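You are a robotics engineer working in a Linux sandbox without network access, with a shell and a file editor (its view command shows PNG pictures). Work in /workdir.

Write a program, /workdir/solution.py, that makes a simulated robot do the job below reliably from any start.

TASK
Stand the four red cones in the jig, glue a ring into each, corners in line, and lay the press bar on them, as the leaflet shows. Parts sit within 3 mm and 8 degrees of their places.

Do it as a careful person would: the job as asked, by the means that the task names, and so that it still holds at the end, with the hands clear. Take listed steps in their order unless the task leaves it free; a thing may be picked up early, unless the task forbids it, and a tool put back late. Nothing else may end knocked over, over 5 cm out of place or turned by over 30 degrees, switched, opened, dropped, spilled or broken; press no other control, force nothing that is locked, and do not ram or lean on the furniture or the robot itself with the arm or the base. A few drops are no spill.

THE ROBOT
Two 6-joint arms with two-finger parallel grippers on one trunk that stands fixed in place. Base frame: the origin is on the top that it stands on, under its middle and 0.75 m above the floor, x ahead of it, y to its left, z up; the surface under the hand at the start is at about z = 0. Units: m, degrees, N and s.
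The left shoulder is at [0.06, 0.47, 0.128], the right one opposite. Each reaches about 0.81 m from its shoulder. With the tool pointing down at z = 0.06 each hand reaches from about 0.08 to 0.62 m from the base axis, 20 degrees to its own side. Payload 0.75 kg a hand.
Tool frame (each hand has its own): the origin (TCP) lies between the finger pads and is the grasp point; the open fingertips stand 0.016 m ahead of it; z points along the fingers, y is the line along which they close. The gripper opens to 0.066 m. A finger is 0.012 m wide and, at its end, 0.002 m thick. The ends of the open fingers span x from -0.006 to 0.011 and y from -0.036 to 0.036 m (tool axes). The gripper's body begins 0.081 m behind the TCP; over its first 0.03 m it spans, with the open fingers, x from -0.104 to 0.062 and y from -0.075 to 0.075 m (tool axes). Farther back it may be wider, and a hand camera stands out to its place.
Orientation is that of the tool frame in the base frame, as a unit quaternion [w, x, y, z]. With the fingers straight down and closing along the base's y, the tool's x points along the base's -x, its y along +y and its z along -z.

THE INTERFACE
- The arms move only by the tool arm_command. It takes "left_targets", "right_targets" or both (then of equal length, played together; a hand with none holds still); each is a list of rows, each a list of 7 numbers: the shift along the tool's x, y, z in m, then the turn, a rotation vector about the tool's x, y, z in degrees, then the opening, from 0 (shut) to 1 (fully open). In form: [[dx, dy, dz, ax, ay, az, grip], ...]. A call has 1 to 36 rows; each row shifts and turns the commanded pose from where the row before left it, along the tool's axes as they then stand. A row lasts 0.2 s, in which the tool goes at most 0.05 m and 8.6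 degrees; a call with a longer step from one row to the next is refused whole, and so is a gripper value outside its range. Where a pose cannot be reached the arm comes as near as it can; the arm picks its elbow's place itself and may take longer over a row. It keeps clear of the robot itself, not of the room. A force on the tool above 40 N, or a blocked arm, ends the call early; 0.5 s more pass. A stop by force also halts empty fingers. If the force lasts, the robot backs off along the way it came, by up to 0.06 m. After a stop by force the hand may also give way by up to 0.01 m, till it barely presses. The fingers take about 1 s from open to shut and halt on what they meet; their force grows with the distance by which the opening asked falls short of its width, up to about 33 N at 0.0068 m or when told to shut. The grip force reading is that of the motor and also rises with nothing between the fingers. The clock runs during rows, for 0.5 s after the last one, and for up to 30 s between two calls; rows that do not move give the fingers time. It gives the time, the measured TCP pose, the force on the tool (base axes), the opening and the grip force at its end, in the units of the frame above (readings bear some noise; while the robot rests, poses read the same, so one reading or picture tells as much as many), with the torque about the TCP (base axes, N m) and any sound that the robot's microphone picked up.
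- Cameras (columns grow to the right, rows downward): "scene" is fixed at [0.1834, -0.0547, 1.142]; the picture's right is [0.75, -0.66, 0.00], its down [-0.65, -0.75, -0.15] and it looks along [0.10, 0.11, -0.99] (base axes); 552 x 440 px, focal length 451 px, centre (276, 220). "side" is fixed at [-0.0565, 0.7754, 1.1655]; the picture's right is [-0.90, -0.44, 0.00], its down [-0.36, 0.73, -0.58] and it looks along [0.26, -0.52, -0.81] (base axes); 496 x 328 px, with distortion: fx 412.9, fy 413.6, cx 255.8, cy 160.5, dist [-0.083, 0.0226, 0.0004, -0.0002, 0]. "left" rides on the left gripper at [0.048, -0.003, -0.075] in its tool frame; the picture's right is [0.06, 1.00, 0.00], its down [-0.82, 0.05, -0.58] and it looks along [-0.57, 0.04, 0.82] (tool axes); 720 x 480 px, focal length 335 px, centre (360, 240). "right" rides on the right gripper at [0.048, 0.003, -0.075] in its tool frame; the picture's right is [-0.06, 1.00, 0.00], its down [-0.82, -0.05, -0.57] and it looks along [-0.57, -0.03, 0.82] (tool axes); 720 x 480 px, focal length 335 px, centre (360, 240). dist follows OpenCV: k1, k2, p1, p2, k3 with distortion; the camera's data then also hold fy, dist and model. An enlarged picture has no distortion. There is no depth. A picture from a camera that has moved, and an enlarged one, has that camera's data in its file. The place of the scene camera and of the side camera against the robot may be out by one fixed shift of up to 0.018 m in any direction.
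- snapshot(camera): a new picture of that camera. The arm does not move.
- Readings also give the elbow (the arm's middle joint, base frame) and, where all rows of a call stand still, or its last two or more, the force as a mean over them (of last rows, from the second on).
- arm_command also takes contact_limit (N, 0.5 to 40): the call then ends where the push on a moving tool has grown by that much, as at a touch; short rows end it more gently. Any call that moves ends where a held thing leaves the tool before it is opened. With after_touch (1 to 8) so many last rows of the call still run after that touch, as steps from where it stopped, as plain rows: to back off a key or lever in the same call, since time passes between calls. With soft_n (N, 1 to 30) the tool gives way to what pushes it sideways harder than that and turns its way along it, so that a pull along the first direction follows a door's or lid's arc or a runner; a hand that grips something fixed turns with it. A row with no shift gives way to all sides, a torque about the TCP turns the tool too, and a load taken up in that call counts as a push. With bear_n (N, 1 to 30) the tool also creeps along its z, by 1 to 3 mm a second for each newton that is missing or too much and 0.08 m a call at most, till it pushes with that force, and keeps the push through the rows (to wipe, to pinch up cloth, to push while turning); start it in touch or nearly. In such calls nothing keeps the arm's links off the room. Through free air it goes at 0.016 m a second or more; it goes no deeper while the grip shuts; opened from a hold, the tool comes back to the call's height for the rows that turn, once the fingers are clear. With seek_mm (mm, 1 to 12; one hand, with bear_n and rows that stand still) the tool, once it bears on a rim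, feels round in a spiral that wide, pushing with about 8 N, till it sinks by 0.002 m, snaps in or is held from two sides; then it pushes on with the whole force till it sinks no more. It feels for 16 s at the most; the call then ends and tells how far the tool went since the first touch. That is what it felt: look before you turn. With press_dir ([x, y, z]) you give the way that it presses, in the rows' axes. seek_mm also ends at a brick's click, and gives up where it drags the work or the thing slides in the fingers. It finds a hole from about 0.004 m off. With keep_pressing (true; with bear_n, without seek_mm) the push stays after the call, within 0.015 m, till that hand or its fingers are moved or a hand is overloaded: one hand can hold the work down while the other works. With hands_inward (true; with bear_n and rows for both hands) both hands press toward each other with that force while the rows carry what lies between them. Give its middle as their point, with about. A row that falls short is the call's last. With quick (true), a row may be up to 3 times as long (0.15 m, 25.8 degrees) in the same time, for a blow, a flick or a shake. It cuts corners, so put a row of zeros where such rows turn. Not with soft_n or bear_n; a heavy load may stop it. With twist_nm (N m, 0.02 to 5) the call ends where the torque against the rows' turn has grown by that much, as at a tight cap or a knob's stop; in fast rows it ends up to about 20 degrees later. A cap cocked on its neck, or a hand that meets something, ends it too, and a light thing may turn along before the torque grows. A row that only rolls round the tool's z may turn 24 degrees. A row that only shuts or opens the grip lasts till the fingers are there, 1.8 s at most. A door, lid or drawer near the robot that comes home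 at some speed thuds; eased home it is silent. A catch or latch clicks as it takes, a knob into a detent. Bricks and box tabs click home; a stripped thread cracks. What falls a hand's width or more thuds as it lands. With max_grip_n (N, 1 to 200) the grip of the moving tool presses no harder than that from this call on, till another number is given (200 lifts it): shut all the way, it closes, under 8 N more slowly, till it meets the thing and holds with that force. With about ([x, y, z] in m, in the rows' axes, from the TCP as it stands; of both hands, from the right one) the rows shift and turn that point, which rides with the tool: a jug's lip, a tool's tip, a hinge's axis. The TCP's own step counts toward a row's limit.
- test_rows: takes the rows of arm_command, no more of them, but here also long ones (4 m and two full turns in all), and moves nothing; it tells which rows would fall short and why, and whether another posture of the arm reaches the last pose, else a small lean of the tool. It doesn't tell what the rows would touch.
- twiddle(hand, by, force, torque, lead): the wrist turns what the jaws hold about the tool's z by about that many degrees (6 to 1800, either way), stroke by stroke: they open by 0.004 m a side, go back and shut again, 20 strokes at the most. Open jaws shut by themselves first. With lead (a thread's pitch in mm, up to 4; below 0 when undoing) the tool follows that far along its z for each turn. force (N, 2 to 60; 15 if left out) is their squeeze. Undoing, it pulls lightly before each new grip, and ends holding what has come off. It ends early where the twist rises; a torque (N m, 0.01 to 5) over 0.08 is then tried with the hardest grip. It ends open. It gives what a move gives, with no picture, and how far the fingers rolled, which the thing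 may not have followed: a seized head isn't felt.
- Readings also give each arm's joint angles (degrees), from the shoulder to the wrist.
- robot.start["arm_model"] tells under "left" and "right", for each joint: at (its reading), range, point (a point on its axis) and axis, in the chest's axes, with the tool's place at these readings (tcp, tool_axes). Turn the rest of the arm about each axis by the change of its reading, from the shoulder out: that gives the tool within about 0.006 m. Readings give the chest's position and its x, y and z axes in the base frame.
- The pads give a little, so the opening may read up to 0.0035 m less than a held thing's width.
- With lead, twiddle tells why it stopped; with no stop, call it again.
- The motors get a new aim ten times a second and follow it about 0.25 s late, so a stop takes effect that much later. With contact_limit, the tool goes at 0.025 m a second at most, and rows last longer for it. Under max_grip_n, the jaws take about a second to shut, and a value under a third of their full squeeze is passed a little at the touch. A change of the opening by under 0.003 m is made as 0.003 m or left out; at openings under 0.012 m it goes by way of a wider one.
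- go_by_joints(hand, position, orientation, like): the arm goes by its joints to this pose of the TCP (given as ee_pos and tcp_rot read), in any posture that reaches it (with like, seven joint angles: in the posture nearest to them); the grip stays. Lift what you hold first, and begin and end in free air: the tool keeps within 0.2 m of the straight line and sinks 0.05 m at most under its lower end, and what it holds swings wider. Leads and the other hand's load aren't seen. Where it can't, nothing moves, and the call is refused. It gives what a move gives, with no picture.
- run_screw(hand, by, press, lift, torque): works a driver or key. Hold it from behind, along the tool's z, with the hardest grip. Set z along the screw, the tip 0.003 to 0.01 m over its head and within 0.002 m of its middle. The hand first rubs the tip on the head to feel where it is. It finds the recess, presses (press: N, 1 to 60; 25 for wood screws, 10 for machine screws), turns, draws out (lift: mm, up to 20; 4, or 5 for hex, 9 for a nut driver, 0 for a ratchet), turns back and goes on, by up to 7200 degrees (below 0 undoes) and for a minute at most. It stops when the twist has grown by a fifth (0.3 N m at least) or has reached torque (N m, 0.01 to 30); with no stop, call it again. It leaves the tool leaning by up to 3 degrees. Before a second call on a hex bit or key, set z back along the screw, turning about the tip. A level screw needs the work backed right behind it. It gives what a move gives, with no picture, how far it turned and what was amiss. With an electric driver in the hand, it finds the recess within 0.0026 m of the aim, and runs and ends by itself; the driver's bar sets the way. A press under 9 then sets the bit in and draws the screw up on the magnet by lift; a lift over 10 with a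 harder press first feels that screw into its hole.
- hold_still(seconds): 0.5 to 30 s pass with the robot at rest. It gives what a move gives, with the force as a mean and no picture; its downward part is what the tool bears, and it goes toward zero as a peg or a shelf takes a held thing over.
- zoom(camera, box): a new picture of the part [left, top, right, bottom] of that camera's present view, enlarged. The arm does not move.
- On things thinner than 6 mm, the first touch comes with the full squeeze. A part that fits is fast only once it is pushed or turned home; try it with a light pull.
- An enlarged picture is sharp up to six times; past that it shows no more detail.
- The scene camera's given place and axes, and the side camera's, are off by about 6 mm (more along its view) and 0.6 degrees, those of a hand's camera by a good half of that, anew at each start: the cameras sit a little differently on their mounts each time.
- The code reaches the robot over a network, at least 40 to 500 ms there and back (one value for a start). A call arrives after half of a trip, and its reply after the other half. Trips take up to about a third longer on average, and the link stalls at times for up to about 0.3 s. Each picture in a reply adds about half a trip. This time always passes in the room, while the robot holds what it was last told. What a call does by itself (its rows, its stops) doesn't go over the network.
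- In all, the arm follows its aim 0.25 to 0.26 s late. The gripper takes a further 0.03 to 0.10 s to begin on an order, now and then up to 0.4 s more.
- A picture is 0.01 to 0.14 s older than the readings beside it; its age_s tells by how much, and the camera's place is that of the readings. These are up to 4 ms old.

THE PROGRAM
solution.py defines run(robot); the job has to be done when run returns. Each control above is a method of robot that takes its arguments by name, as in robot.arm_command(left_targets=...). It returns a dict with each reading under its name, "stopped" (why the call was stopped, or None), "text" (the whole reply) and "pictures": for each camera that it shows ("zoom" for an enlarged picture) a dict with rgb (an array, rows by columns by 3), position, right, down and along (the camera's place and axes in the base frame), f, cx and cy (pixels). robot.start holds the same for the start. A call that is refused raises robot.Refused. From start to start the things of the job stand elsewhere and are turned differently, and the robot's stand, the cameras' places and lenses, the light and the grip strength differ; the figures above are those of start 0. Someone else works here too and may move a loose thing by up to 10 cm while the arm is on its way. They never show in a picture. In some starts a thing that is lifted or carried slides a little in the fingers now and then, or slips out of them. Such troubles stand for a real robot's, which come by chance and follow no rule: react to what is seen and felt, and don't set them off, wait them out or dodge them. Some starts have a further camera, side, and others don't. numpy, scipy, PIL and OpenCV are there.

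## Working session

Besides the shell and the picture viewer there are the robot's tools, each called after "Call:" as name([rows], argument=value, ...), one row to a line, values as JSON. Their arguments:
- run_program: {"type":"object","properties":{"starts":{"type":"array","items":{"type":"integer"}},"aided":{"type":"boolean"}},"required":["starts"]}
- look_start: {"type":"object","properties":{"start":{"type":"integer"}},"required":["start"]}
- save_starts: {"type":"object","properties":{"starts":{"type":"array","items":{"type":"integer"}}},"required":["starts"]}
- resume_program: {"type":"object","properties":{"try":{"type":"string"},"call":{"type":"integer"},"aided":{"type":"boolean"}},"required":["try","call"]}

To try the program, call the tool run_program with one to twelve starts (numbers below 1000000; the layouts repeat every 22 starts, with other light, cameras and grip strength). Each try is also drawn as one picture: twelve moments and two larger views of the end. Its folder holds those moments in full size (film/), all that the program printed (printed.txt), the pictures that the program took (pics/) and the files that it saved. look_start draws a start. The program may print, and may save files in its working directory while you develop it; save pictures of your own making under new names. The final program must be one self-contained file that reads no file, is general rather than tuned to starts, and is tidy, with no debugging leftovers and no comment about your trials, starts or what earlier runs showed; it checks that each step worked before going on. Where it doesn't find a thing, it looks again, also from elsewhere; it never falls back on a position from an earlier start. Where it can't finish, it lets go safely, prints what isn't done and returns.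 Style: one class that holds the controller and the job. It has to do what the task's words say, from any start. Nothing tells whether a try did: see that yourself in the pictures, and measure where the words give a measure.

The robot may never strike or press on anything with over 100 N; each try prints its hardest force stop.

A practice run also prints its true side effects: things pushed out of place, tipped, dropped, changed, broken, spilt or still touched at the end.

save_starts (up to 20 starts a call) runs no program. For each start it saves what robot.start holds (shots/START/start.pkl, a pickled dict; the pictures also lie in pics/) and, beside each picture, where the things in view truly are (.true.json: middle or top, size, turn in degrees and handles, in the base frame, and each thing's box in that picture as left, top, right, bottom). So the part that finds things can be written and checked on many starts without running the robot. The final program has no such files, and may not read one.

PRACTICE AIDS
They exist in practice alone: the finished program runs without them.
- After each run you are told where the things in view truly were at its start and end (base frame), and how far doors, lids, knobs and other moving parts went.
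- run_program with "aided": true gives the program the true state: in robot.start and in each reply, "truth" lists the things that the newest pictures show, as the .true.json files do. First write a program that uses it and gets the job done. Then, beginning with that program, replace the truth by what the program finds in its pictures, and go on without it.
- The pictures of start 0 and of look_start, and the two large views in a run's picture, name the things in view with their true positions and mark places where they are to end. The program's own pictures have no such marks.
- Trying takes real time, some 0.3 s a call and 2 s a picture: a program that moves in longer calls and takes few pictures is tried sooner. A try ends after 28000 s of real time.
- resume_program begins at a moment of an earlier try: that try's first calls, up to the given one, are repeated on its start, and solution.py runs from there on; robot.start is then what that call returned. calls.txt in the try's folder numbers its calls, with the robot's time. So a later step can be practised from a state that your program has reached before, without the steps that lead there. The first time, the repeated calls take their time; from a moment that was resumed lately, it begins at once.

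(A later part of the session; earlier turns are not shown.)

```bash
cd /workdir && cat src/d_vision.py src/e_arm.py
```

```text
# ---------------------------------------------------------------- pictures

def camera_pose(picture):
    axes = np.array([picture["right"], picture["down"], picture["along"]]).T
    return pose(picture["position"], Rotation.from_matrix(axes).as_matrix())


def lens_of(picture):
    return dict(f=picture["f"], centre=np.array([picture["cx"], picture["cy"]]),
                size=np.array(picture["rgb"].shape[1::-1]))


def white_of(picture):
    """Colour of the bench in a picture, scaled to a mean of one."""
    view = Record(frame=camera_pose(picture), **lens_of(picture))
    rgb = cv2.blur(picture["rgb"].astype(np.float32), (5, 5))[::4, ::4]
    pixels = np.dstack(np.meshgrid(np.arange(rgb.shape[1]), np.arange(rgb.shape[0]))) * 4.0
    spots = on_plane(view, pixels.reshape(-1, 2), 0.0)
    bench = rgb.reshape(-1, 3)[(abs(spots[:, 0] - 0.28) < 0.24) & (abs(spots[:, 1]) < 0.56)]
    if len(bench) < 200:
        bench = rgb.reshape(-1, 3)
    bench = bench[bench.sum(1) >= np.percentile(bench.sum(1), 60)]
    white = np.median(bench / bench.mean(1, keepdims=True), axis=0)
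    return white.astype(np.float32)


def make_view(picture, white, frame):
    """A picture scaled so that the bench is about (1, 1, 1), with its camera."""
    rgb = cv2.GaussianBlur(picture["rgb"].astype(np.float32), (0, 0), 0.9) / white
    level = max(np.percentile(rgb[::4, ::4].mean(2), 80), 110.0)
    return Record(rgb=(rgb / level).astype(np.float32), frame=frame, maps={},
                  balls=np.zeros((0, 4)), **lens_of(picture))


def colour_score(colour, rgb):
    """How well pixels match a named colour, from 0 to 1."""
    logs = np.log(rgb + 0.027)
    red, blue, level = logs[..., 0] - logs[..., 1], logs[..., 2] - logs[..., 1], rgb.mean(-1)
    lit = ramp(level, 0.16, 0.28)
    if colour == "red":
        return ramp(red, 0.3, 0.55) * ramp(blue, -0.4, -0.25)
    if colour == "blue":
        return ramp(blue - red, 0.18, 0.33) * ramp(level, 0.08, 0.16)
    if colour == "brown":
        return ramp(red, 0.05, 0.13) * ramp(-blue, 0.05, 0.13) * ramp(-red, -0.55, -0.35) * lit
    if colour == "cream":
        return ramp(-blue, 0.08, 0.15) * ramp(-red, -0.15, -0.09) * ramp(blue, -0.6, -0.45) * lit
    if colour == "yellow":
        return ramp(-blue, 0.4, 0.65) * ramp(-red, -0.5, -0.35) * lit
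    if colour == "steel":
        bluish = ramp(blue - red, 0.02, 0.07) * ramp(red - blue, -0.33, -0.22)
        return np.maximum(bluish * ramp(level, 0.25, 0.4), ramp(level, 1.12, 1.25))
    if colour == "slate":
        return ramp(-level, -0.8, -0.55) * ramp(-abs(blue - red), -0.35, -0.25)
    if colour == "white":
        return ramp(-red, -0.3, -0.18) * ramp(blue, -0.3, -0.18) * ramp(level, 0.35, 0.5)
    if colour == "dark":
        return ramp(-rgb.max(-1), -0.55, -0.33)
    return np.ones_like(level)


def colour_map(view, colour):
    if colour not in view.maps:
        view.maps[colour] = colour_score(colour, view.rgb)
    return view.maps[colour]


def project(view, points):
    """Pixels of points given in the camera's frame."""
    return points[..., :2] / np.maximum(points[..., 2:], 1e-3) * view.f + view.centre


def pixel_of(view, points):
    return project(view, carry(inv(view.frame), points))


def on_plane(view, pixels, height):
    """Where the rays through the pixels meet a level plane."""
    pixels = np.atleast_2d(pixels)
    rays = np.c_[(pixels - view.centre) / view.f, np.ones(len(pixels))] @ view.frame[:3, :3].T
    origin = view.frame[:3, 3]
    return origin + rays * ((height - origin[2]) / np.minimum(rays[:, 2:], -1e-6))


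def in_picture(view, pixels, border=3):
    return ((pixels > border) & (pixels < view.size - border)).all(-1)


def look_up(image, pixels):
    pixels = (pixels - 0.5).astype(np.float32)
    return cv2.remap(image, pixels[..., 0], pixels[..., 1], cv2.INTER_LINEAR,
                     borderMode=cv2.BORDER_REPLICATE)


def hidden(part, points, eye):
    """Which points the part hides from the eye; all in the part's frame."""
    near = points @ part.planes[:, :3].T + part.planes[:, 3] + 2e-4
    far = part.planes[:, :3] @ eye + part.planes[:, 3] + 2e-4
    crossing = near / np.where(near == far, 1e-9, near - far)
    enter = np.where(near > 0, np.where(far < 0, crossing, 2), 0).max(1)
    leave = np.where((near <= 0) & (far > 0), crossing, 1).min(1)
    return enter < leave


def behind_balls(view, points):
    """Which points, given in the camera's frame, the balls that stand for the arms hide."""
    distance = norm(points, axis=1, keepdims=True)
    ahead = points / distance @ view.balls[:, :3].T
    aside = (view.balls[:, :3] ** 2).sum(1) - ahead ** 2
    return ((aside < view.balls[:, 3] ** 2) & (ahead > 0) & (ahead < distance)).any(1)


def visible_edges(view, parts, relative, blockers=(), step=5.0):
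    """Points along the edges that the camera sees of a model at a pose relative to it.

    blockers are pairs of another model and its pose relative to the camera.
    """
    eye = inv(relative)[:3, 3]
    points, normals, outer, owner = [], [], [], []
    for index, part in enumerate(parts):
        facing = np.einsum("ejk,ek->ej", part.sides, eye - part.ends[:, 0]) > 0
        rim = facing[:, 0] != facing[:, 1]
        ends = carry(relative, part.ends)
        keep = (rim | (facing.all(1) & part.creased)) & (ends[..., 2].min(1) > 0.015)
        pixels = project(view, ends[keep])
        along = pixels[:, 1] - pixels[:, 0]
        length = norm(along, axis=1) + 1e-9
        across = along[:, ::-1] * [1, -1] / length[:, None]
        middle = part.corners.mean(0)
        inward = project(view, carry(relative, 0.98 * part.ends[keep, 0] + 0.02 * middle))
        across *= np.where((across * (inward - pixels[:, 0])).sum(1) > 0, -1, 1)[:, None]
        counts = np.clip(length / step, 1, 90).astype(int) * (length > 1)
        edge = np.repeat(np.arange(len(counts)), counts)
        share = (np.arange(len(edge)) - np.repeat(np.cumsum(counts) - counts, counts) + 0.5)
        share = (share / counts[edge])[:, None]
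        points.append(part.ends[keep][edge, 0] * (1 - share) + part.ends[keep][edge, 1] * share)
        normals.append(across[edge])
        outer.append(rim[keep][edge])
        owner.append(np.full(len(edge), index))
    points, normals, outer, owner = map(np.concatenate, (points, normals, outer, owner))
    seen = in_picture(view, project(view, carry(relative, points)))
    seen &= ~behind_balls(view, carry(relative, points))
    for index, part in enumerate(parts):
        seen[seen] = ~hidden(part, points[seen], eye) | (owner[seen] == index)
    for others, place in blockers:
        theirs = carry(inv(place) @ relative, points)
        for part in others:
            seen[seen] = ~hidden(part, theirs[seen], inv(place)[:3, 3])
    colours = np.array([part.colour for part in parts])[owner[seen]]
    return Record(points=points[seen], normals=normals[seen], outer=outer[seen], colours=colours)


def edge_evidence(view, edges, pixels, reach):
    """Strength of a fitting edge in the picture at offsets along each point's normal."""
    offsets = np.arange(-reach - 3, reach + 3.01, 0.5)
    lines = pixels[:, None] + offsets[:, None] * edges.normals[:, None]
    sideways = edges.normals[:, None, ::-1] * [1.5, -1.5]
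    profile = sum(look_up(view.rgb, lines + k * sideways) for k in (-1, 0, 1)) / 3
    logs = np.log(profile + 0.15)
    change = logs[:, 7:-5] - logs[:, 5:-7]
    grey = change.mean(2, keepdims=True)
    slope = np.sqrt(grey[..., 0] ** 2 + 6 * ((change - grey) ** 2).sum(2))
    match = np.ones(profile.shape[:2], np.float32)
    for colour in set(edges.colours):
        match[edges.colours == colour] = colour_score(colour, profile[edges.colours == colour])
    inside, outside = match[:, :-12], match[:, 12:]
    plain = (edges.colours == "any")[:, None]
    fitting = np.where(edges.outer[:, None], inside * (1 - 0.7 * outside),
                       0.7 * np.maximum(inside, outside))
    return offsets[6:-6], slope, np.where(plain, 0.5, fitting)


def match_edges(view, edges, pixels, reach):
    """The offset of the picture's edge from each point, and a weight for it."""
    offsets, slope, fitting = edge_evidence(view, edges, pixels, reach)
    strength = slope / (slope + 0.04) * (0.08 + 0.92 * fitting)
    peak = (slope[:, 1:-1] >= slope[:, 2:]) & (slope[:, 1:-1] > slope[:, :-2])
    score = peak * strength[:, 1:-1] * np.exp(-0.5 * (offsets[1:-1] / reach) ** 2)
    best, rows = score.argmax(1) + 1, np.arange(len(pixels))
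    before, top, after = (slope[rows, best + k] for k in (-1, 0, 1))
    shift = np.clip(0.25 * (before - after) / np.minimum(before - 2 * top + after, -1e-6), -1, 1)
    return offsets[best] + shift, strength[rows, best] * (score.max(1) > 0.03)


def best_shift(view, edges, pixels, reach):
    """The shift in the picture, within reach, that lays the model's outline on its colour."""
    stride = max(1.5, reach / 22)
    steps = np.arange(-reach, reach + 0.1, stride)
    shifts = np.dstack(np.meshgrid(steps, steps)).reshape(-1, 2)
    score = np.zeros(len(shifts))
    for colour in set(edges.colours) - {"any"}:
        pick = np.nonzero((edges.colours == colour) & edges.outer)[0]
        if len(pick):
            thin = 1 + len(pick) // 150
            pick = pick[::thin]
            image = cv2.GaussianBlur(colour_map(view, colour), (0, 0), stride)
            spots = pixels[pick] + shifts[:, None]
            gap = edges.normals[pick] * (1.5 + 1.5 * stride)
            score += thin * (look_up(image, spots - gap) - look_up(image, spots + gap)).sum(1)
    score *= 1 - 0.3 * (shifts ** 2).sum(1) / reach ** 2
    return shifts[score.argmax()], stride


def pixel_motion(view, relative, points):
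    """Derivative of the points' pixels by a twist of the model."""
    base = project(view, carry(relative, points))
    moved = [project(view, carry(relative @ from_twist(0.01 * e), points)) for e in np.eye(6)]
    return (np.stack(moved, 2) - base[..., None]) * 100


def fit_once(view, parts, guess, doubt, blockers, start, slack):
    """One run of the edge fit, from coarse to fine, begun at the pose start."""
    lost = Record(share=0.0, count=0, merit=0.0)
    edges = visible_edges(view, parts, start, blockers)
    if len(edges.points) < 12:
        return lost
    prior, relative = inv(doubt), start
    motion = pixel_motion(view, start, edges.points)
    sigma = np.sqrt(np.median(np.einsum("nik,kl,nil->n", motion, doubt, motion)))
    reach = float(np.clip(slack * sigma, 3, 110))
    if reach > 7:
        shift, stride = best_shift(view, edges, project(view, carry(start, edges.points)), reach)
        mean = motion.mean(0)
        gain = doubt @ mean.T @ inv(mean @ doubt @ mean.T + np.eye(2))
        relative = start @ from_twist(gain @ shift)
        reach = min(reach, 6 + 2 * stride + reach / 10)
    for _ in range(16):
        edges = visible_edges(view, parts, relative, blockers)
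        if len(edges.points) < 12:
            return lost
        pixels = project(view, carry(relative, edges.points))
        offsets, weights = match_edges(view, edges, pixels, np.ceil(reach))
        slopes = np.einsum("ni,nik->nk", edges.normals, pixel_motion(view, relative, edges.points))
        strayed, step = to_twist(inv(guess) @ relative), np.zeros(6)
        for scale in (1.0, 0.5, 0.3, 0.25):
            misses = offsets - slopes @ step
            trust = weights / (1 + (misses / max(scale * reach, 0.6)) ** 2) ** 2
            information = (slopes.T * trust) @ slopes * 0.5
            step = np.linalg.solve(information + prior,
                                   0.5 * slopes.T @ (trust * offsets) - prior @ strayed)
        relative = relative @ from_twist(step)
        moved = np.sqrt(np.mean((slopes @ step) ** 2))
        if reach <= 2 and moved < 0.15:
            break
        reach = max(2, reach * (0.75 if moved < reach / 5 else 0.9))
    found = (abs(offsets - slopes @ step) < 1.3) & (weights > 0.12)
    return Record(relative=relative, information=information, pull=prior @ (strayed + step),
                  share=float(found.mean()), count=int(found.sum()), merit=float(trust.mean()))


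def fit_model(view, parts, guess, doubt, blockers=(), good=0.7, tries=6, slack=2.5):
    """Fits a model's edges to the view, from a guess of its pose relative to the camera.

    doubt is the guess's covariance, as a twist of the model. Gives the pose, what the picture
    tells there (curvature and slope of the likelihood) and the share of the edges found.
    """
    best = fit_once(view, parts, guess, doubt, blockers, guess, slack)
    strays = np.random.default_rng(0).standard_normal((tries // 2, 6)) @ np.linalg.cholesky(doubt).T
    for stray in np.stack([strays, -strays], 1).reshape(-1, 6):
        if best.share >= good:
            break
        other = fit_once(view, parts, guess, doubt, blockers, guess @ from_twist(stray), slack)
        if other.merit * other.count > best.merit * best.count:
            best = other
    return best


def colour_spots(view, colour, height, radius):
    """Places on the bench, best first, where a patch of that colour and size lies."""
    cell = 0.004
    xs, ys = np.meshgrid(np.arange(-0.05, 0.66, cell), np.arange(-0.7, 0.62, cell))
    plane = np.dstack([xs, ys, np.full(xs.shape, height)])
    pixels = pixel_of(view, plane)
    plan = look_up(colour_map(view, colour), pixels) * in_picture(view, pixels, 0)
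    near, far = (cv2.GaussianBlur(plan, (0, 0), k * radius / cell) for k in (0.7, 1.6))
    patch = near - far
    peaks = (patch > 0.07) & (patch >= cv2.dilate(patch, np.ones((11, 11))))
    return plane[peaks][np.argsort(-patch[peaks])] * [1, 1, 0]


# ---------------------------------------------------------------- the arms

SIDE = {"left": 1, "right": -1}
SHOULDER = {hand: np.array([0.0603, 0.47 * side, 0.128]) for hand, side in SIDE.items()}
AXES = np.array([Z, Y, Y, Z, Y, Z])
LINKS = np.array([[0, 0, 0], [0.06, 0, 0.3], [0, 0, 0], [0, 0, 0.3], [0, 0, 0], [0, 0, 0.1998]])
LOWEST = np.array([-170, -100, 20, -170, 10, -168])
HIGHEST = np.array([170, 67, 170, 170, 122, 168])
PLAY = np.array([0.28, 0.52, 0.32, 0.1, 0.08, 0.24])
FULL_OPENING = 0.066
CAMERA_MOUNT = {"left": pose((0.048, -0.003, -0.0743), turn((-28.09, -26.47, 83.63))),
                "right": pose((0.048, 0.003, -0.0743), turn((-26.9, -28.55, 90.22)))}

# Balls that cover the arm, as x, y, z and radius in mm.
UPPER_ARM = np.array([[0, 0, z, 42] for z in (120, 180, 240, 300)] + [[60, 0, 300, 45]]) / 1000
FOREARM = np.array([[0, 0, z, 40] for z in (50, 100, 150, 200, 250, 300)]) / 1000
RAIL = ((14, 10, -96, 16), (9, 34, -96, 16), (4, 58, -96, 16), (11, 69, -87, 7))
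GRIPPER = np.array([[x * a, y * b, z, radius] for x, y, z, radius in RAIL for a in (-1, 1) for b in (-1, 1)]
                   + [[0, 0, z, 36] for z in (-125, -160)] + [[52, 0, -90, 16]]
                   + [[x, y, -120, 25] for x in (-55, -85) for y in (-14, 14)]) / 1000
FINGER = np.array([[3.5 + side * x, y, z, radius] for side in (-1, 1) for x, y, z, radius in
                   ((3, 1.5, 14, 2), (4, 2.5, 6, 3.5), (5.5, 3.5, -4, 5), (7, 5.5, -17, 7),
                    (8.5, 8, -33, 10), (11, 10, -50, 12), (14, 11, -67, 14))]) / 1000


def other_hand(hand):
    return "left" if hand == "right" else "right"


def joint_signs(hand):
    """The left arm's readings are mirrored."""
    return np.where(AXES[:, 2] > 0, -SIDE[hand], 1)


def chain(hand, joints):
    """The frame of each joint, turned, and last the tool's; joints may be a whole path."""
    joints = np.asarray(joints, float)
    turns = np.tile(np.eye(4), joints.shape + (1, 1))
    rotations = turn((joints[..., None] * AXES).reshape(-1, 3))
    turns[..., :3, :3] = rotations.reshape(joints.shape + (3, 3))
    frames, frame = [], pose(SHOULDER[hand])
    for k, link in enumerate(LINKS):
        frames.append(frame @ turns[..., k, :, :])
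        frame = frames[-1] @ pose(link)
    return frames + [frame]


def solve_arm(hand, tool):
    """Joint angles for a tool pose, with elbow up and wrist bent forward; None out of reach."""
    wrist = tool[:3, 3] - LINKS[5, 2] * tool[:3, 2] - SHOULDER[hand]
    upper, fore, distance = norm(LINKS[1]), LINKS[3, 2], norm(wrist)
    if not 0.03 < distance < upper + fore:
        return None
    opening = np.arccos((upper ** 2 + distance ** 2 - fore ** 2) / (2 * upper * distance))
    bend = np.arccos((distance ** 2 - upper ** 2 - fore ** 2) / (2 * upper * fore))
    crook = angle_between(LINKS[1], Z)
    arm = [heading(wrist), angle_between(wrist, Z) - np.degrees(opening) - crook,
           np.degrees(bend) + crook]
    rest = (turn(arm[0] * Z) @ turn((arm[1] + arm[2]) * Y)).T @ tool[:3, :3]
    twist, pitch = heading(rest[:, 2]), angle_between(rest[:, 2], Z)
    roll = heading((turn(twist * Z) @ turn(pitch * Y)).T @ rest[:, 0])
    return np.array(arm + [twist, pitch, roll])


def leeway(joints):
    """Degrees left to the nearest joint limit."""
    return np.minimum(joints - LOWEST, HIGHEST - joints).min()


def finger_balls(width):
    ball = FINGER + [0, width / 2, 0, 0]
    return np.vstack([ball, ball * [1, -1, 1, 1]])


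def placed_balls(frames, balls):
    """The balls in the base frame, for each of the frames."""
    centres = np.einsum("...ij,kj->...ki", frames[..., :3, :3], balls[:, :3])
    radii = np.broadcast_to(balls[:, 3:], centres.shape[:-1] + (1,))
    return np.concatenate([centres + frames[..., None, :3, 3], radii], -1)


def gap_to_model(parts, place, balls):
    """A lower bound of each ball's distance from a model."""
    local = carry(inv(place), balls[..., :3])
    gaps = np.full(local.shape[:-1], 0.06)
    for part in parts:
        low, high = part.corners.min(0) - 0.1, part.corners.max(0) + 0.1
        near = ((local > low) & (local < high)).all(-1)
        outside = (local[near] @ part.planes[:, :3].T + part.planes[:, 3]).max(1)
        gaps[near] = np.minimum(gaps[near], outside - balls[near][:, 3])
    return gaps


def paced(hand, path, speed):
    """The path cut into rows, gently sped up and slowed down; speed 1 is a brisk pace."""
    tools = chain(hand, path)[-1]
    turns = Rotation.from_matrix(tools[:-1, :3, :3].transpose(0, 2, 1) @ tools[1:, :3, :3])
    effort = np.max([norm(np.diff(tools[:, :3, 3], axis=0), axis=1) / 0.034,
                     np.degrees(turns.magnitude()) / 6.2,
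                     abs(np.diff(path, axis=0)).max(1) / 8], axis=0)
    effort = np.r_[0, np.cumsum(effort / speed + 1e-6)]
    for count in itertools.count(1):
        steps = np.minimum(1, np.minimum(np.arange(1, count + 1), np.arange(count, 0, -1)) / 3)
        if steps.sum() >= effort[-1]:
            marks = np.cumsum(steps) / steps.sum() * effort[-1]
            return np.stack([np.interp(marks, effort, angles) for angles in path.T], 1)
```

```bash
cd /workdir && cat src/f_core.py
```

```text
# ---------------------------------------------------------------- the controller

JOINT_DOUBT = spread(0.5, 0.6, 0.6, 1.8, 1.6, 3.2)
SLACK = spread(0.5, 0.5, 0.5, 1.8, 1.8, 1.8)
FIT_NOISE = spread(0.2, 0.2, 0.2, 0.3, 0.3, 0.3)
ON_BENCH = spread(0.2, 0.2, 14, 14, 14, 0.3)
IN_HAND = spread(7, 7, 7, 5, 5, 5)
CREEP = spread(0.3, 0.3, 0.3, 0.2, 0.2, 0.2)
MARGIN = 0.022
STAND_OFF = 0.075
WITHDRAWAL = 0.055
PARKED = np.array([0.0, -22, 82, 0, 112, 0])
LOOKOUTS = [("right", (0.28, -0.3, 0.25), 35), ("left", (0.3, 0.3, 0.25), -35),
            ("right", (0.38, -0.47, 0.22), 0), ("right", (0.2, -0.12, 0.25), 70),
            ("left", (0.3, 0.1, 0.26), -55)]
SEAT_HEIGHT = {"cone": 0.1165, "ring": 0.1005, "bar": 0.1165}
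RING_BITE = 0.0055
RING_ORDER = (3, 2, 1, 0)
MOST_TROUBLES = 5


def seats_of(label, socket):
    """The poses on the jig, all as good as each other, in which a part is to end."""
    y, turns = (0, (0, 180)) if label == "bar" else (SOCKET_Y[socket], range(0, 360, 60))
    return [pose((0, y, SEAT_HEIGHT[label]), turn(yaw * Z)) for yaw in turns]


def glue_spot(socket, direction):
    """The middle of a cone's seat in a flat or a corner, on the jig."""
    radius = 0.0286 if direction % 60 == 0 else 0.0318
    return carry(seats_of("cone", socket)[0] @ spin(direction * Z), [radius, 0, -0.0044])


def pinch(height, yaw, slant, pad, roll=0):
    """The tool's pose on a thing, with a point (x, z) of the pads at a height on its axis."""
    return pose((0, 0, height), tool_axes(yaw, slant, roll)) @ pose((-pad[0], 0, -pad[1]))


def ring_pinch(slant):
    """Across two flats, with just the fingers' ends below the rim."""
    lean = np.radians(abs(slant))
    return pinch(0.016, 30, slant, (0.0045, 0.016 - (RING_BITE - 0.0045 * np.sin(lean)) / np.cos(lean)))


# How each kind is handled: the grasps and the turns about its axis that give others, both with a
# cost; the grip's width and force; the heights above its seat at which it arrives and is let go.
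HEXAGONAL = [(0, yaw) for yaw in range(0, 360, 60)]
GRIPS = {
    "cone": Record(grasps=[(abs(slant - 65) / 2 + roll / 6, pinch(-0.0325, 0, slant, (pad, 0.004), roll))
                           for slant in (58, 71, 85, 100) for roll, pad in ((0, -0.0045), (180, 0.0135))],
                   turns=HEXAGONAL, opening=FULL_OPENING, widths=(0.045, 0.063), force=15,
                   hover=0.075, release=0.005),
    "bottle": Record(grasps=[(4 * abs(68 - slant), pinch(0.043, 0, slant, (0.004, 0.004)))
                             for slant in (52, 60, 68, 74)],
                     turns=[(60 * abs(np.sin(2 * yaw)) + 50 * abs(np.sin(yaw)), np.degrees(yaw))
                            for yaw in np.radians(range(0, 360, 15))],
                     opening=FULL_OPENING, widths=(0.015, 0.04), force=14,
                     hover=0.04, release=-0.001),
    "ring": Record(grasps=[(abs(slant - 8) / 2, ring_pinch(slant)) for slant in (-28, -15, 0, 15, 30, 42)],
                   turns=HEXAGONAL, opening=FULL_OPENING, widths=(0.052, 0.061), force=12,
                   hover=0.045, release=RING_BITE + 0.001),
    "bar": Record(grasps=[(abs(slant - 15), pinch(0.039, 90, slant, (0.0045, 0.009)))
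                          for slant in (0, 8, 16, 28, 40)],
                  turns=[(0, 0), (0, 180)], opening=0.036, widths=(0.014, 0.023), force=200,
                  hover=0.06, release=0.001),
}


class Assembly:
    """The robot's belief about the bench, its moves and the job.

    The belief is a Kalman filter over a tree of frames: hands, cameras and things, each placed
    in its parent. A step that goes wrong raises RuntimeError and is tried again after a new look.
    """

    def __init__(self, robot):
        self.robot = robot
        self.nodes, self.arms, self.slots = {}, {}, {}
        self.seated, self.dots, self.glued = {}, [[] for _ in SOCKET_Y], False
        self.doubt = np.zeros((0, 0))
        self.random = np.random.default_rng(0)
        pictures = robot.start["pictures"]
        self.white = {camera: white_of(pictures[camera]) for camera in ("scene", *SIDE)}
        self.lenses = {camera: lens_of(pictures[camera]) for camera in self.white}
        self.set_node("scene camera", None, camera_pose(pictures["scene"]),
                      spread(0.7, 0.7, 0.6, 11, 11, 12))
        for hand in SIDE:
            self.arms[hand] = Record(offsets=np.zeros(6), grip=1.0, load=None, shunned=[])
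            self.set_doubt(hand + " joints", JOINT_DOUBT)
            self.set_node(hand, None, np.eye(4), SLACK)
            self.set_node(hand + " camera", hand, CAMERA_MOUNT[hand],
                          spread(0.3, 0.3, 0.3, 2.7, 2.7, 2.7))
        self.take_readings(robot.start)
        for hand in SIDE:
            self.restart_command(hand)

    # ------------------------------------------------------------ belief

    def set_doubt(self, name, doubt):
        if name not in self.slots:
            self.slots[name] = slice(len(self.doubt), len(self.doubt) + 6)
            self.doubt = np.pad(self.doubt, (0, 6))
        slot = self.slots[name]
        self.doubt[slot], self.doubt[:, slot] = 0, 0
        self.doubt[slot, slot] = doubt

    def add_doubt(self, name, doubt):
        self.doubt[self.slots[name], self.slots[name]] += doubt

    def set_node(self, name, parent, local, doubt, wander=IN_HAND):
        """wander is how far the thing may have strayed when it isn't seen where it should be."""
        self.nodes[name] = Record(parent=parent, local=local, wander=wander)
        self.set_doubt(name, doubt)

    def things(self, sort=None):
        return [name for name in self.nodes if label_of(name) in ([sort] if sort else KINDS)]

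    def loose(self, sort=None):
        return [name for name in self.things(sort) if self.nodes[name].parent is None and name != "jig"]

    def joints(self, hand):
        return self.arms[hand].reading + self.arms[hand].offsets

    def place(self, name):
        """A frame's pose in the base frame."""
        if name is None:
            return np.eye(4)
        node = self.nodes[name]
        above = chain(name, self.joints(name))[-1] if name in SIDE else self.place(node.parent)
        return above @ node.local

    def seen_from(self, origin, name):
        return inv(self.place(origin)) @ self.place(name)

    def slopes(self, name, origin=None):
        """Derivative, by the filter's state, of a frame's twist against another frame."""
        slopes = np.zeros((6, len(self.doubt)))
        if name in SIDE:
            back = inv(self.place(name))
            slopes[:, self.slots[name + " joints"]] = np.transpose(
                [adjoint(back @ frame)[:, :3] @ axis
                 for frame, axis in zip(chain(name, self.joints(name)), AXES)])
        elif self.nodes[name].parent:
            slopes = adjoint(inv(self.nodes[name].local)) @ self.slopes(self.nodes[name].parent)
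        slopes[:, self.slots[name]] += np.eye(6)
        if origin:
            slopes -= adjoint(self.seen_from(name, origin)) @ self.slopes(origin)
        return slopes

    def doubt_between(self, origin, name):
        slopes = self.slopes(name, origin)
        return slopes @ self.doubt @ slopes.T + FIT_NOISE

    def hand_over(self, name, parent, doubt, wander=IN_HAND):
        """From now on the thing rides with another frame."""
        change = np.eye(len(self.doubt))
        change[self.slots[name]] = self.slopes(name, parent)
        self.doubt = change @ self.doubt @ change.T
        self.nodes[name] = Record(parent=parent, local=self.seen_from(parent, name), wander=wander)
        self.add_doubt(name, doubt)

    def weigh(self, camera, name, fit):
        """The change of state that a fit calls for, the doubt it removes and how odd it is."""
        noise = FIT_NOISE * (max(0, 0.8 - fit.share) / 0.06) ** 2
        if name not in SIDE:
            depth = np.r_[0, 0, 0, 1000 * kind_of(name).rough * inv(fit.relative)[:3, 3]]
            noise += np.outer(depth, depth)
        slopes, prior = self.slopes(name, camera), inv(self.doubt_between(camera, name) + noise)
        miss = to_twist(inv(self.seen_from(camera, name)) @ fit.relative)
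        left = inv(fit.information + prior)
        twist = left @ (fit.information @ miss + fit.pull)
        gain = self.doubt @ slopes.T @ prior
        return gain @ twist, gain @ (inv(prior) - left) @ gain.T, twist @ prior @ twist

    def absorb(self, camera, name, fit, wanted=True):
        """Takes a fit into the belief, unless it is too odd to be true; tells which.

        The odd fit of a wanted thing means that it has strayed or, on the jig, that the hand has.
        """
        change, removed, oddness = self.weigh(camera, name, fit)
        if oddness > 22:
            hand = self.nodes[camera].parent
            if name == "jig" or name in self.seated.values():
                if hand and oddness < 150:
                    self.add_doubt(hand, 4 * SLACK)
            elif wanted:
                self.add_doubt(name, 4 * self.nodes[name].wander)
            change, removed, oddness = self.weigh(camera, name, fit)
            if oddness > 45:
                return False
        self.doubt -= (removed + removed.T) / 2
        for other, node in self.nodes.items():
            node.local = node.local @ from_twist(change[self.slots[other]])
        for hand, arm in self.arms.items():
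            arm.offsets = arm.offsets + change[self.slots[hand + " joints"]]
        return True

    def fade_slack(self, hand, degrees):
        """What the joint offsets don't explain holds only near the posture where it was seen."""
        kept, slot = np.exp(-degrees / 150), self.slots[hand]
        self.nodes[hand].local = from_twist(kept * to_twist(self.nodes[hand].local))
        self.doubt[slot] *= kept
        self.doubt[:, slot] *= kept
        self.add_doubt(hand, (1 - kept ** 2) * SLACK)

    # ------------------------------------------------------------ looking

    def view_of(self, camera, picture):
        view = make_view(picture, self.white[camera], self.place(camera + " camera"))
        view.source, view.camera = camera, camera + " camera"
        balls = np.vstack([self.arm_balls(hand) for hand in SIDE if hand != camera])
        view.balls = np.c_[carry(inv(view.frame), balls[:, :3]), balls[:, 3] + 0.004]
        return view

    def snapshot(self, camera):
        return self.view_of(camera, self.robot.snapshot(camera=camera)["pictures"][camera])

    def zoom(self, camera, points):
        """An enlarged picture that shows the points."""
        lens = Record(frame=self.place(camera + " camera"), **self.lenses[camera])
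        pixels, size = pixel_of(lens, points), lens.size
        half = np.clip((np.ptp(pixels, axis=0) / size).max() * 1.25, 1 / 4, 1) * size / 2
        middle = np.clip((pixels.min(0) + pixels.max(0)) / 2, half, size - half)
        box = [int(round(edge)) for edge in (*(middle - half), *(middle + half))]
        return self.view_of(camera, self.robot.zoom(camera=camera, box=box)["pictures"]["zoom"])

    def blockers(self, view, name):
        """What may hide a thing in a view, with its pose relative to the camera."""
        models = [(kind_of(other).parts, self.seen_from(view.camera, other))
                  for other in self.things() if other != name]
        if view.source in SIDE:
            models.append((finger_shadow(self.arms[view.source].width),
                           self.seen_from(view.camera, view.source)))
        return models

    def observe(self, view, name, wanted=False):
        """Corrects the belief by a thing's edges. None if they are out of sight, False if amiss.

        A wanted thing is also searched for farther from where it should be.
        """
        sort, blockers = kind_of(name), self.blockers(view, name)
        guess, doubt = self.seen_from(view.camera, name), self.doubt_between(view.camera, name)
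        if (visible_edges(view, sort.parts, guess, blockers).colours != "any").sum() < sort.least:
            return None
        fit = fit_model(view, sort.parts, guess, 2 * doubt, blockers, sort.usual + 0.13, 6)
        if fit.share < sort.usual + 0.05 and (wanted or name == "jig"):
            doubt = 6 * doubt + (name != "jig") * self.nodes[name].wander
            wider = fit_model(view, sort.parts, guess, doubt, blockers, sort.usual + 0.05, 10)
            if wider.share > fit.share + 0.08 and wider.count > fit.count:
                fit = wider
        if fit.share < (0.72 if wanted else 0.85) * sort.usual or fit.count < 0.7 * sort.least:
            return False
        return self.absorb(view.camera, name, fit, wanted)

    def look(self, camera, name, *others):
        """Takes a picture in which the thing must show; the others are used if they do."""
        view = self.snapshot(camera)
        for other in others:
            self.observe(view, other)
        if not self.observe(view, name, True):
            raise RuntimeError(f"the {name} is not where it should be")

    def look_closely(self, camera, point, span, *names):
        """Uses what an enlarged picture round a point shows of the things; gives that picture."""
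        view = self.zoom(camera, point + block(*[(-span, span)] * 2, [0]))
        view.seen = [name for name in names if self.observe(view, name)]
        return view

    def match_spot(self, camera, sort, spot):
        """The best fit, in an enlarged picture, of a thing that lies on the bench at a spot."""
        span = 1.2 * norm(carry(sort.rest, sort.balls[:, :3]), axis=1).max()
        view = self.zoom(camera, spot + block((-span, span), (-span, span), [sort.height]))
        blockers, into = self.blockers(view, None), adjoint(inv(sort.rest))
        doubt = into @ (ON_BENCH + spread(0.6, 0.6, 0, 0, 0, 10)) @ into.T
        fits = []
        for yaw in sort.headings:
            guess = inv(view.frame) @ pose(spot, turn(yaw * Z)) @ sort.rest
            fits.append(fit_model(view, sort.parts, guess, doubt, blockers, tries=0))
            if len(fits) >= 4 and max(fit.share for fit in fits) > sort.usual:
                break
        return max(fits, key=lambda fit: fit.merit * (fit.count >= 20))

    def set_on_bench(self, name, place, looseness):
        """Believes a thing to rest on the bench at about a place, as flat as it can lie."""
        rest = kind_of(name).rest
        level = place @ inv(rest)
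        level = pose(level[:3, 3] * [1, 1, 0], turn(heading(level[:, 0]) * Z))
        into = adjoint(inv(rest))
        doubt = spread(0.2, 0.2, looseness, looseness, looseness, 0.3)
        self.set_node(name, None, level @ rest, into @ doubt @ into.T, into @ ON_BENCH @ into.T)

    def is_free(self, spot):
        """Whether no known thing, and no part of the robot, takes up a spot on the bench."""
        ball = np.array([[spot[0], spot[1], 0.012, 0.008]])
        models = [(kind_of(name).parts, self.place(name)) for name in self.things()]
        return all(gap_to_model(parts, place, ball)[0] > 0 for parts, place in models + self.stands())

    def missing(self, *labels):
        return [name for label in labels for name in names_of(label) if name not in self.nodes]

    def discover(self, view, label):
        """Adds the things of a kind that the view shows and that are still missing."""
        sort, fits = KINDS[label], []
        for spot in colour_spots(view, sort.colour, sort.height, sort.radius):
            wanted = len(self.missing(label))
            if sum(fit.share > sort.usual for fit in fits) >= wanted or len(fits) > wanted + 5:
                break
            top = carry(inv(view.frame), [spot + sort.height * Z])
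            if self.is_free(spot) and not behind_balls(view, top)[0]:
                fits.append(self.match_spot(view.source, sort, spot))
        for fit in sorted(fits, key=lambda fit: -fit.share):
            if self.missing(label) and fit.share > 0.8 * sort.usual and fit.count >= 20:
                name, place = self.missing(label)[0], self.place(view.camera) @ fit.relative
                if self.is_free((place @ inv(sort.rest))[:3, 3]):
                    self.set_on_bench(name, place, 100)
                    self.absorb(view.camera, name, fit)

    def calibrate_camera(self, hand):
        """Finds how the hand's camera sits, from the fingertips that it sees."""
        view = self.snapshot(hand)
        fit = fit_model(view, fingertips(self.arms[hand].width), self.seen_from(view.camera, hand),
                        self.doubt_between(view.camera, hand), good=0.9)
        if fit.share > 0.6:
            self.absorb(view.camera, hand, fit)
        return view

    # ------------------------------------------------------------ keeping clear

    def arm_balls(self, hand, joints=None):
        frames = chain(hand, self.joints(hand) if joints is None else joints)
        return np.concatenate([placed_balls(frames[1], UPPER_ARM), placed_balls(frames[3], FOREARM),
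                               placed_balls(frames[6], GRIPPER),
                               placed_balls(frames[6], finger_balls(self.arms[hand].width))], -2)

    def stands(self):
        return [(STAND, np.eye(4))] + [(BASE, pose(SHOULDER[hand] * [1, 1, 0])) for hand in SIDE]

    def gaps(self, hand, path, touched=(), load=None):
        """For each posture and obstacle, the least distance from the arm and its load to it.

        Fingers and load may come near the touched things. load is a thing and its pose in the hand.
        """
        path = np.atleast_2d(path)
        balls, as_read = (self.arm_balls(hand, path - k * self.arms[hand].offsets) for k in (0, 1))
        upper, body = len(UPPER_ARM), len(UPPER_ARM) + len(FOREARM) + len(GRIPPER)
        if load:
            carried = placed_balls(chain(hand, path)[-1] @ load[1], kind_of(load[0]).balls)
            balls = np.concatenate([balls, carried], 1)
        checks = [(parts, place, balls[:, upper:]) for parts, place in self.stands()]
        checks += [(FLOOR, np.eye(4), balls[:, :body if "bench" in touched else None]),
                   (NO_ENTRY, pose(SHOULDER[hand] * [1, 1, 0]), as_read[:, upper + len(FOREARM):])]
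        if "jig" in self.nodes:
            bench = pose(self.place("jig")[:3, 3])
            checks += [(WALLS, bench, balls), (LEAFLET, bench, balls[:, :body])]
        for name in self.things():
            if name != self.arms[hand].load and not (load and name == load[0]):
                checks.append((kind_of(name).parts, self.place(name),
                               balls[:, :body if name in touched else None]))
        other = self.arm_balls(other_hand(hand))
        apart = norm(balls[:, :body, None, :3] - other[:, :3], axis=-1)
        apart = (apart - balls[:, :body, None, 3] - other[:, 3]).min((1, 2)) - 0.02
        return np.stack([gap_to_model(*check).min(1) for check in checks] + [apart], 1)

    def posture(self, hand, tool):
        """The joint angles that bring the tool to a pose; None if the arm can't take them."""
        joints = solve_arm(hand, tool @ inv(self.nodes[hand].local))
        return None if joints is None or leeway(joints) < 0 else joints

    def strain(self, hand, tools, touched=(), load=None):
        """A cost of passing through these tool poses, once the other arm is out of the way.

        It is high near joint limits and obstacles, and where the arm has been stopped before.
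        """
        path = [self.posture(hand, tool) for tool in tools]
        if any(joints is None for joints in path) or abs(np.diff(path, axis=0)).max(initial=0) > 45:
            return np.inf
        gaps, room = self.gaps(hand, path, touched, load).min(0)[:-1], leeway(np.array(path))
        if gaps.min() < 0 or room < 3:
            return np.inf
        failures = sum(abs(path - joints).max(1).min() < 12 for joints in self.arms[hand].shunned)
        return 150 * ((ramp(-gaps, -0.025, 0) ** 2).sum() + ramp(-room, -20, 0) ** 2 + failures)

    def load_of(self, hand):
        name = self.arms[hand].load
        return name and (name, self.nodes[name].local)

    def route(self, hand, goal):
        """A path of joint angles to the goal that keeps clear of everything.

        The straight way and ways over the top are tried first; the best is then bent at random.
        """
        start, load = self.joints(hand), self.load_of(hand)
        ends = self.gaps(hand, [start, goal], load=load)

        def rated(stops):
            path = np.vstack([np.linspace(a, b, 2 + int(abs(b - a).max() / 2))
                              for a, b in zip((start, *stops), (*stops, goal))])
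            gone = np.r_[0, np.cumsum(abs(np.diff(path, axis=0)).max(1))][:, None]
            wanted = np.minimum(ends[0] + (gone - 3) / 1200, ends[1] + (gone[-1] - gone - 3) / 1200)
            gaps = self.gaps(hand, path, load=load)
            lack = (wanted.clip(max=MARGIN) - gaps).clip(min=0) * 1000
            touches = (gaps < np.minimum(0.004, ends.min(0) - 0.002)).any()
            return Record(stops=stops, path=path, touches=touches, clear=lack.max() < 2,
                          cost=(lack ** 2 * (1 + 9 * ramp(-gaps, -0.012, 0))).sum()
                          + 500 * touches + gone[-1, 0] / 2)

        def lifted(end, height):
            joints = self.posture(hand, raised(chain(hand, end)[-1], height))
            return end if joints is None else joints

        best = rated(np.linspace(start, goal, 6)[1:-1])
        for heights in itertools.product((0, 0.05, 0.11, 0.17), repeat=2):
            if not best.clear:
                option = rated(np.linspace(*map(lifted, (start, goal), heights), 4))
                best = min(best, option, key=lambda way: way.cost)
        for trial in range(900):
            if best.clear and not best.touches or trial >= 300 and not best.touches:
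                return best.path
            moved = self.random.random((4, 1)) < 0.4
            bend = moved * self.random.standard_normal(6) * self.random.choice((2, 5, 12))
            option = rated(np.clip(best.stops + bend, LOWEST, HIGHEST))
            best = min(best, option, key=lambda way: way.cost)
        raise RuntimeError(f"the {hand} arm finds no free way")

    # ------------------------------------------------------------ moving

    def take_readings(self, reply):
        for hand, arm in self.arms.items():
            w, x, y, z = reply[hand + "_tcp_rot"]
            arm.tool = pose(reply[hand + "_ee_pos"], Rotation.from_quat([x, y, z, w]).as_matrix())
            arm.width = reply[hand + "_gripper_width"]
            arm.reading = np.delete(reply[hand + "_joint angles"], 2) * joint_signs(hand)
            finer = solve_arm(hand, arm.tool)
            if finer is not None and abs(finer - arm.reading).max() < 0.6:
                arm.reading = finer

    def restart_command(self, hand):
        """At the start and after a stop, the commanded pose is the measured one."""
        arm = self.arms[hand]
        arm.command, arm.commanded_tool, arm.lean = arm.reading, arm.tool, np.zeros(6)

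    def send(self, hand, rows, **options):
        arm = self.arms[hand]
        before = arm.reading
        reply = self.robot.arm_command(**{hand + "_targets": rows}, **options)
        self.take_readings(reply)
        self.fade_slack(hand, abs(arm.reading - before).sum())
        if arm.load:
            self.add_doubt(arm.load, CREEP)
        if reply["stopped"] or "out of reach" in reply["text"]:
            self.restart_command(hand)
            arm.shunned.append(self.joints(hand))
            raise RuntimeError(f"the {hand} arm was stopped: {reply['stopped'] or 'out of reach'}")

    def play(self, hand, path, speed=1.0):
        """Runs the arm along a path of joint angles.

        Each joint's command leads by the play that friction leaves it, on the side to which it
        last moved, and by the sag that the joint shows now.
        """
        arm = self.arms[hand]
        aim = self.joints(hand)
        sag = arm.command - aim - PLAY * arm.lean
        rows = []
        for joints in paced(hand, path, speed):
            moves = abs(joints - aim) > 0.07
            arm.lean = np.where(moves, np.sign(joints - aim), arm.lean)
            aim = np.where(moves, joints, aim)
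            arm.command = aim + sag + PLAY * arm.lean
            goal = chain(hand, arm.command)[-1]
            whole = inv(arm.commanded_tool) @ goal
            pieces = 1 + int(max(norm(whole[:3, 3]) / 0.049, norm(rotvec(whole)) / 8.5))
            for tool in between(arm.commanded_tool, goal, pieces):
                step = inv(arm.commanded_tool) @ tool
                rows.append([*map(float, step[:3, 3]), *map(float, rotvec(step)), arm.grip])
                arm.commanded_tool = tool
        for first in range(0, len(rows), 36):
            self.send(hand, rows[first:first + 36])

    def travel(self, hand, tool, speed=1.0):
        """Goes to a tool pose by a free way."""
        goal = self.posture(hand, tool)
        if goal is None:
            raise RuntimeError(f"the {hand} arm can't reach there")
        self.play(hand, self.route(hand, goal), speed)

    def glide(self, hand, *tools, speed=0.5):
        """Goes through tool poses in straight lines."""
        path, last = [self.joints(hand)], self.place(hand)
        for tool in tools:
            count = 1 + int(max(norm(tool[:3, 3] - last[:3, 3]) / 0.01, norm(rotvec(inv(last) @ tool)) / 3))
            path += [solve_arm(hand, step @ inv(self.nodes[hand].local))
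                     for step in between(last, tool, count)]
            last = tool
        if any(joints is None or leeway(joints) < -3 for joints in path[1:]):
            raise RuntimeError(f"the {hand} arm can't reach there")
        self.play(hand, np.array(path), speed)

    def miss(self, hand, tool):
        """How far the hand is from a tool pose, in mm."""
        twist = to_twist(inv(tool) @ self.place(hand))
        return norm(twist[3:]) + 0.7 * norm(twist[:3])

    def settle(self, hand, tool, within, speed=0.5):
        """Glides to a tool pose and corrects till it is within so many mm."""
        for _ in range(5):
            self.glide(hand, tool, speed=speed)
            if self.miss(hand, tool) < within:
                break

    def set_grip(self, hand, opening, **options):
        arm = self.arms[hand]
        if arm.grip != opening / FULL_OPENING:
            arm.grip = opening / FULL_OPENING
            self.send(hand, [[0, 0, 0, 0, 0, 0, arm.grip]] * 2, **options)
```

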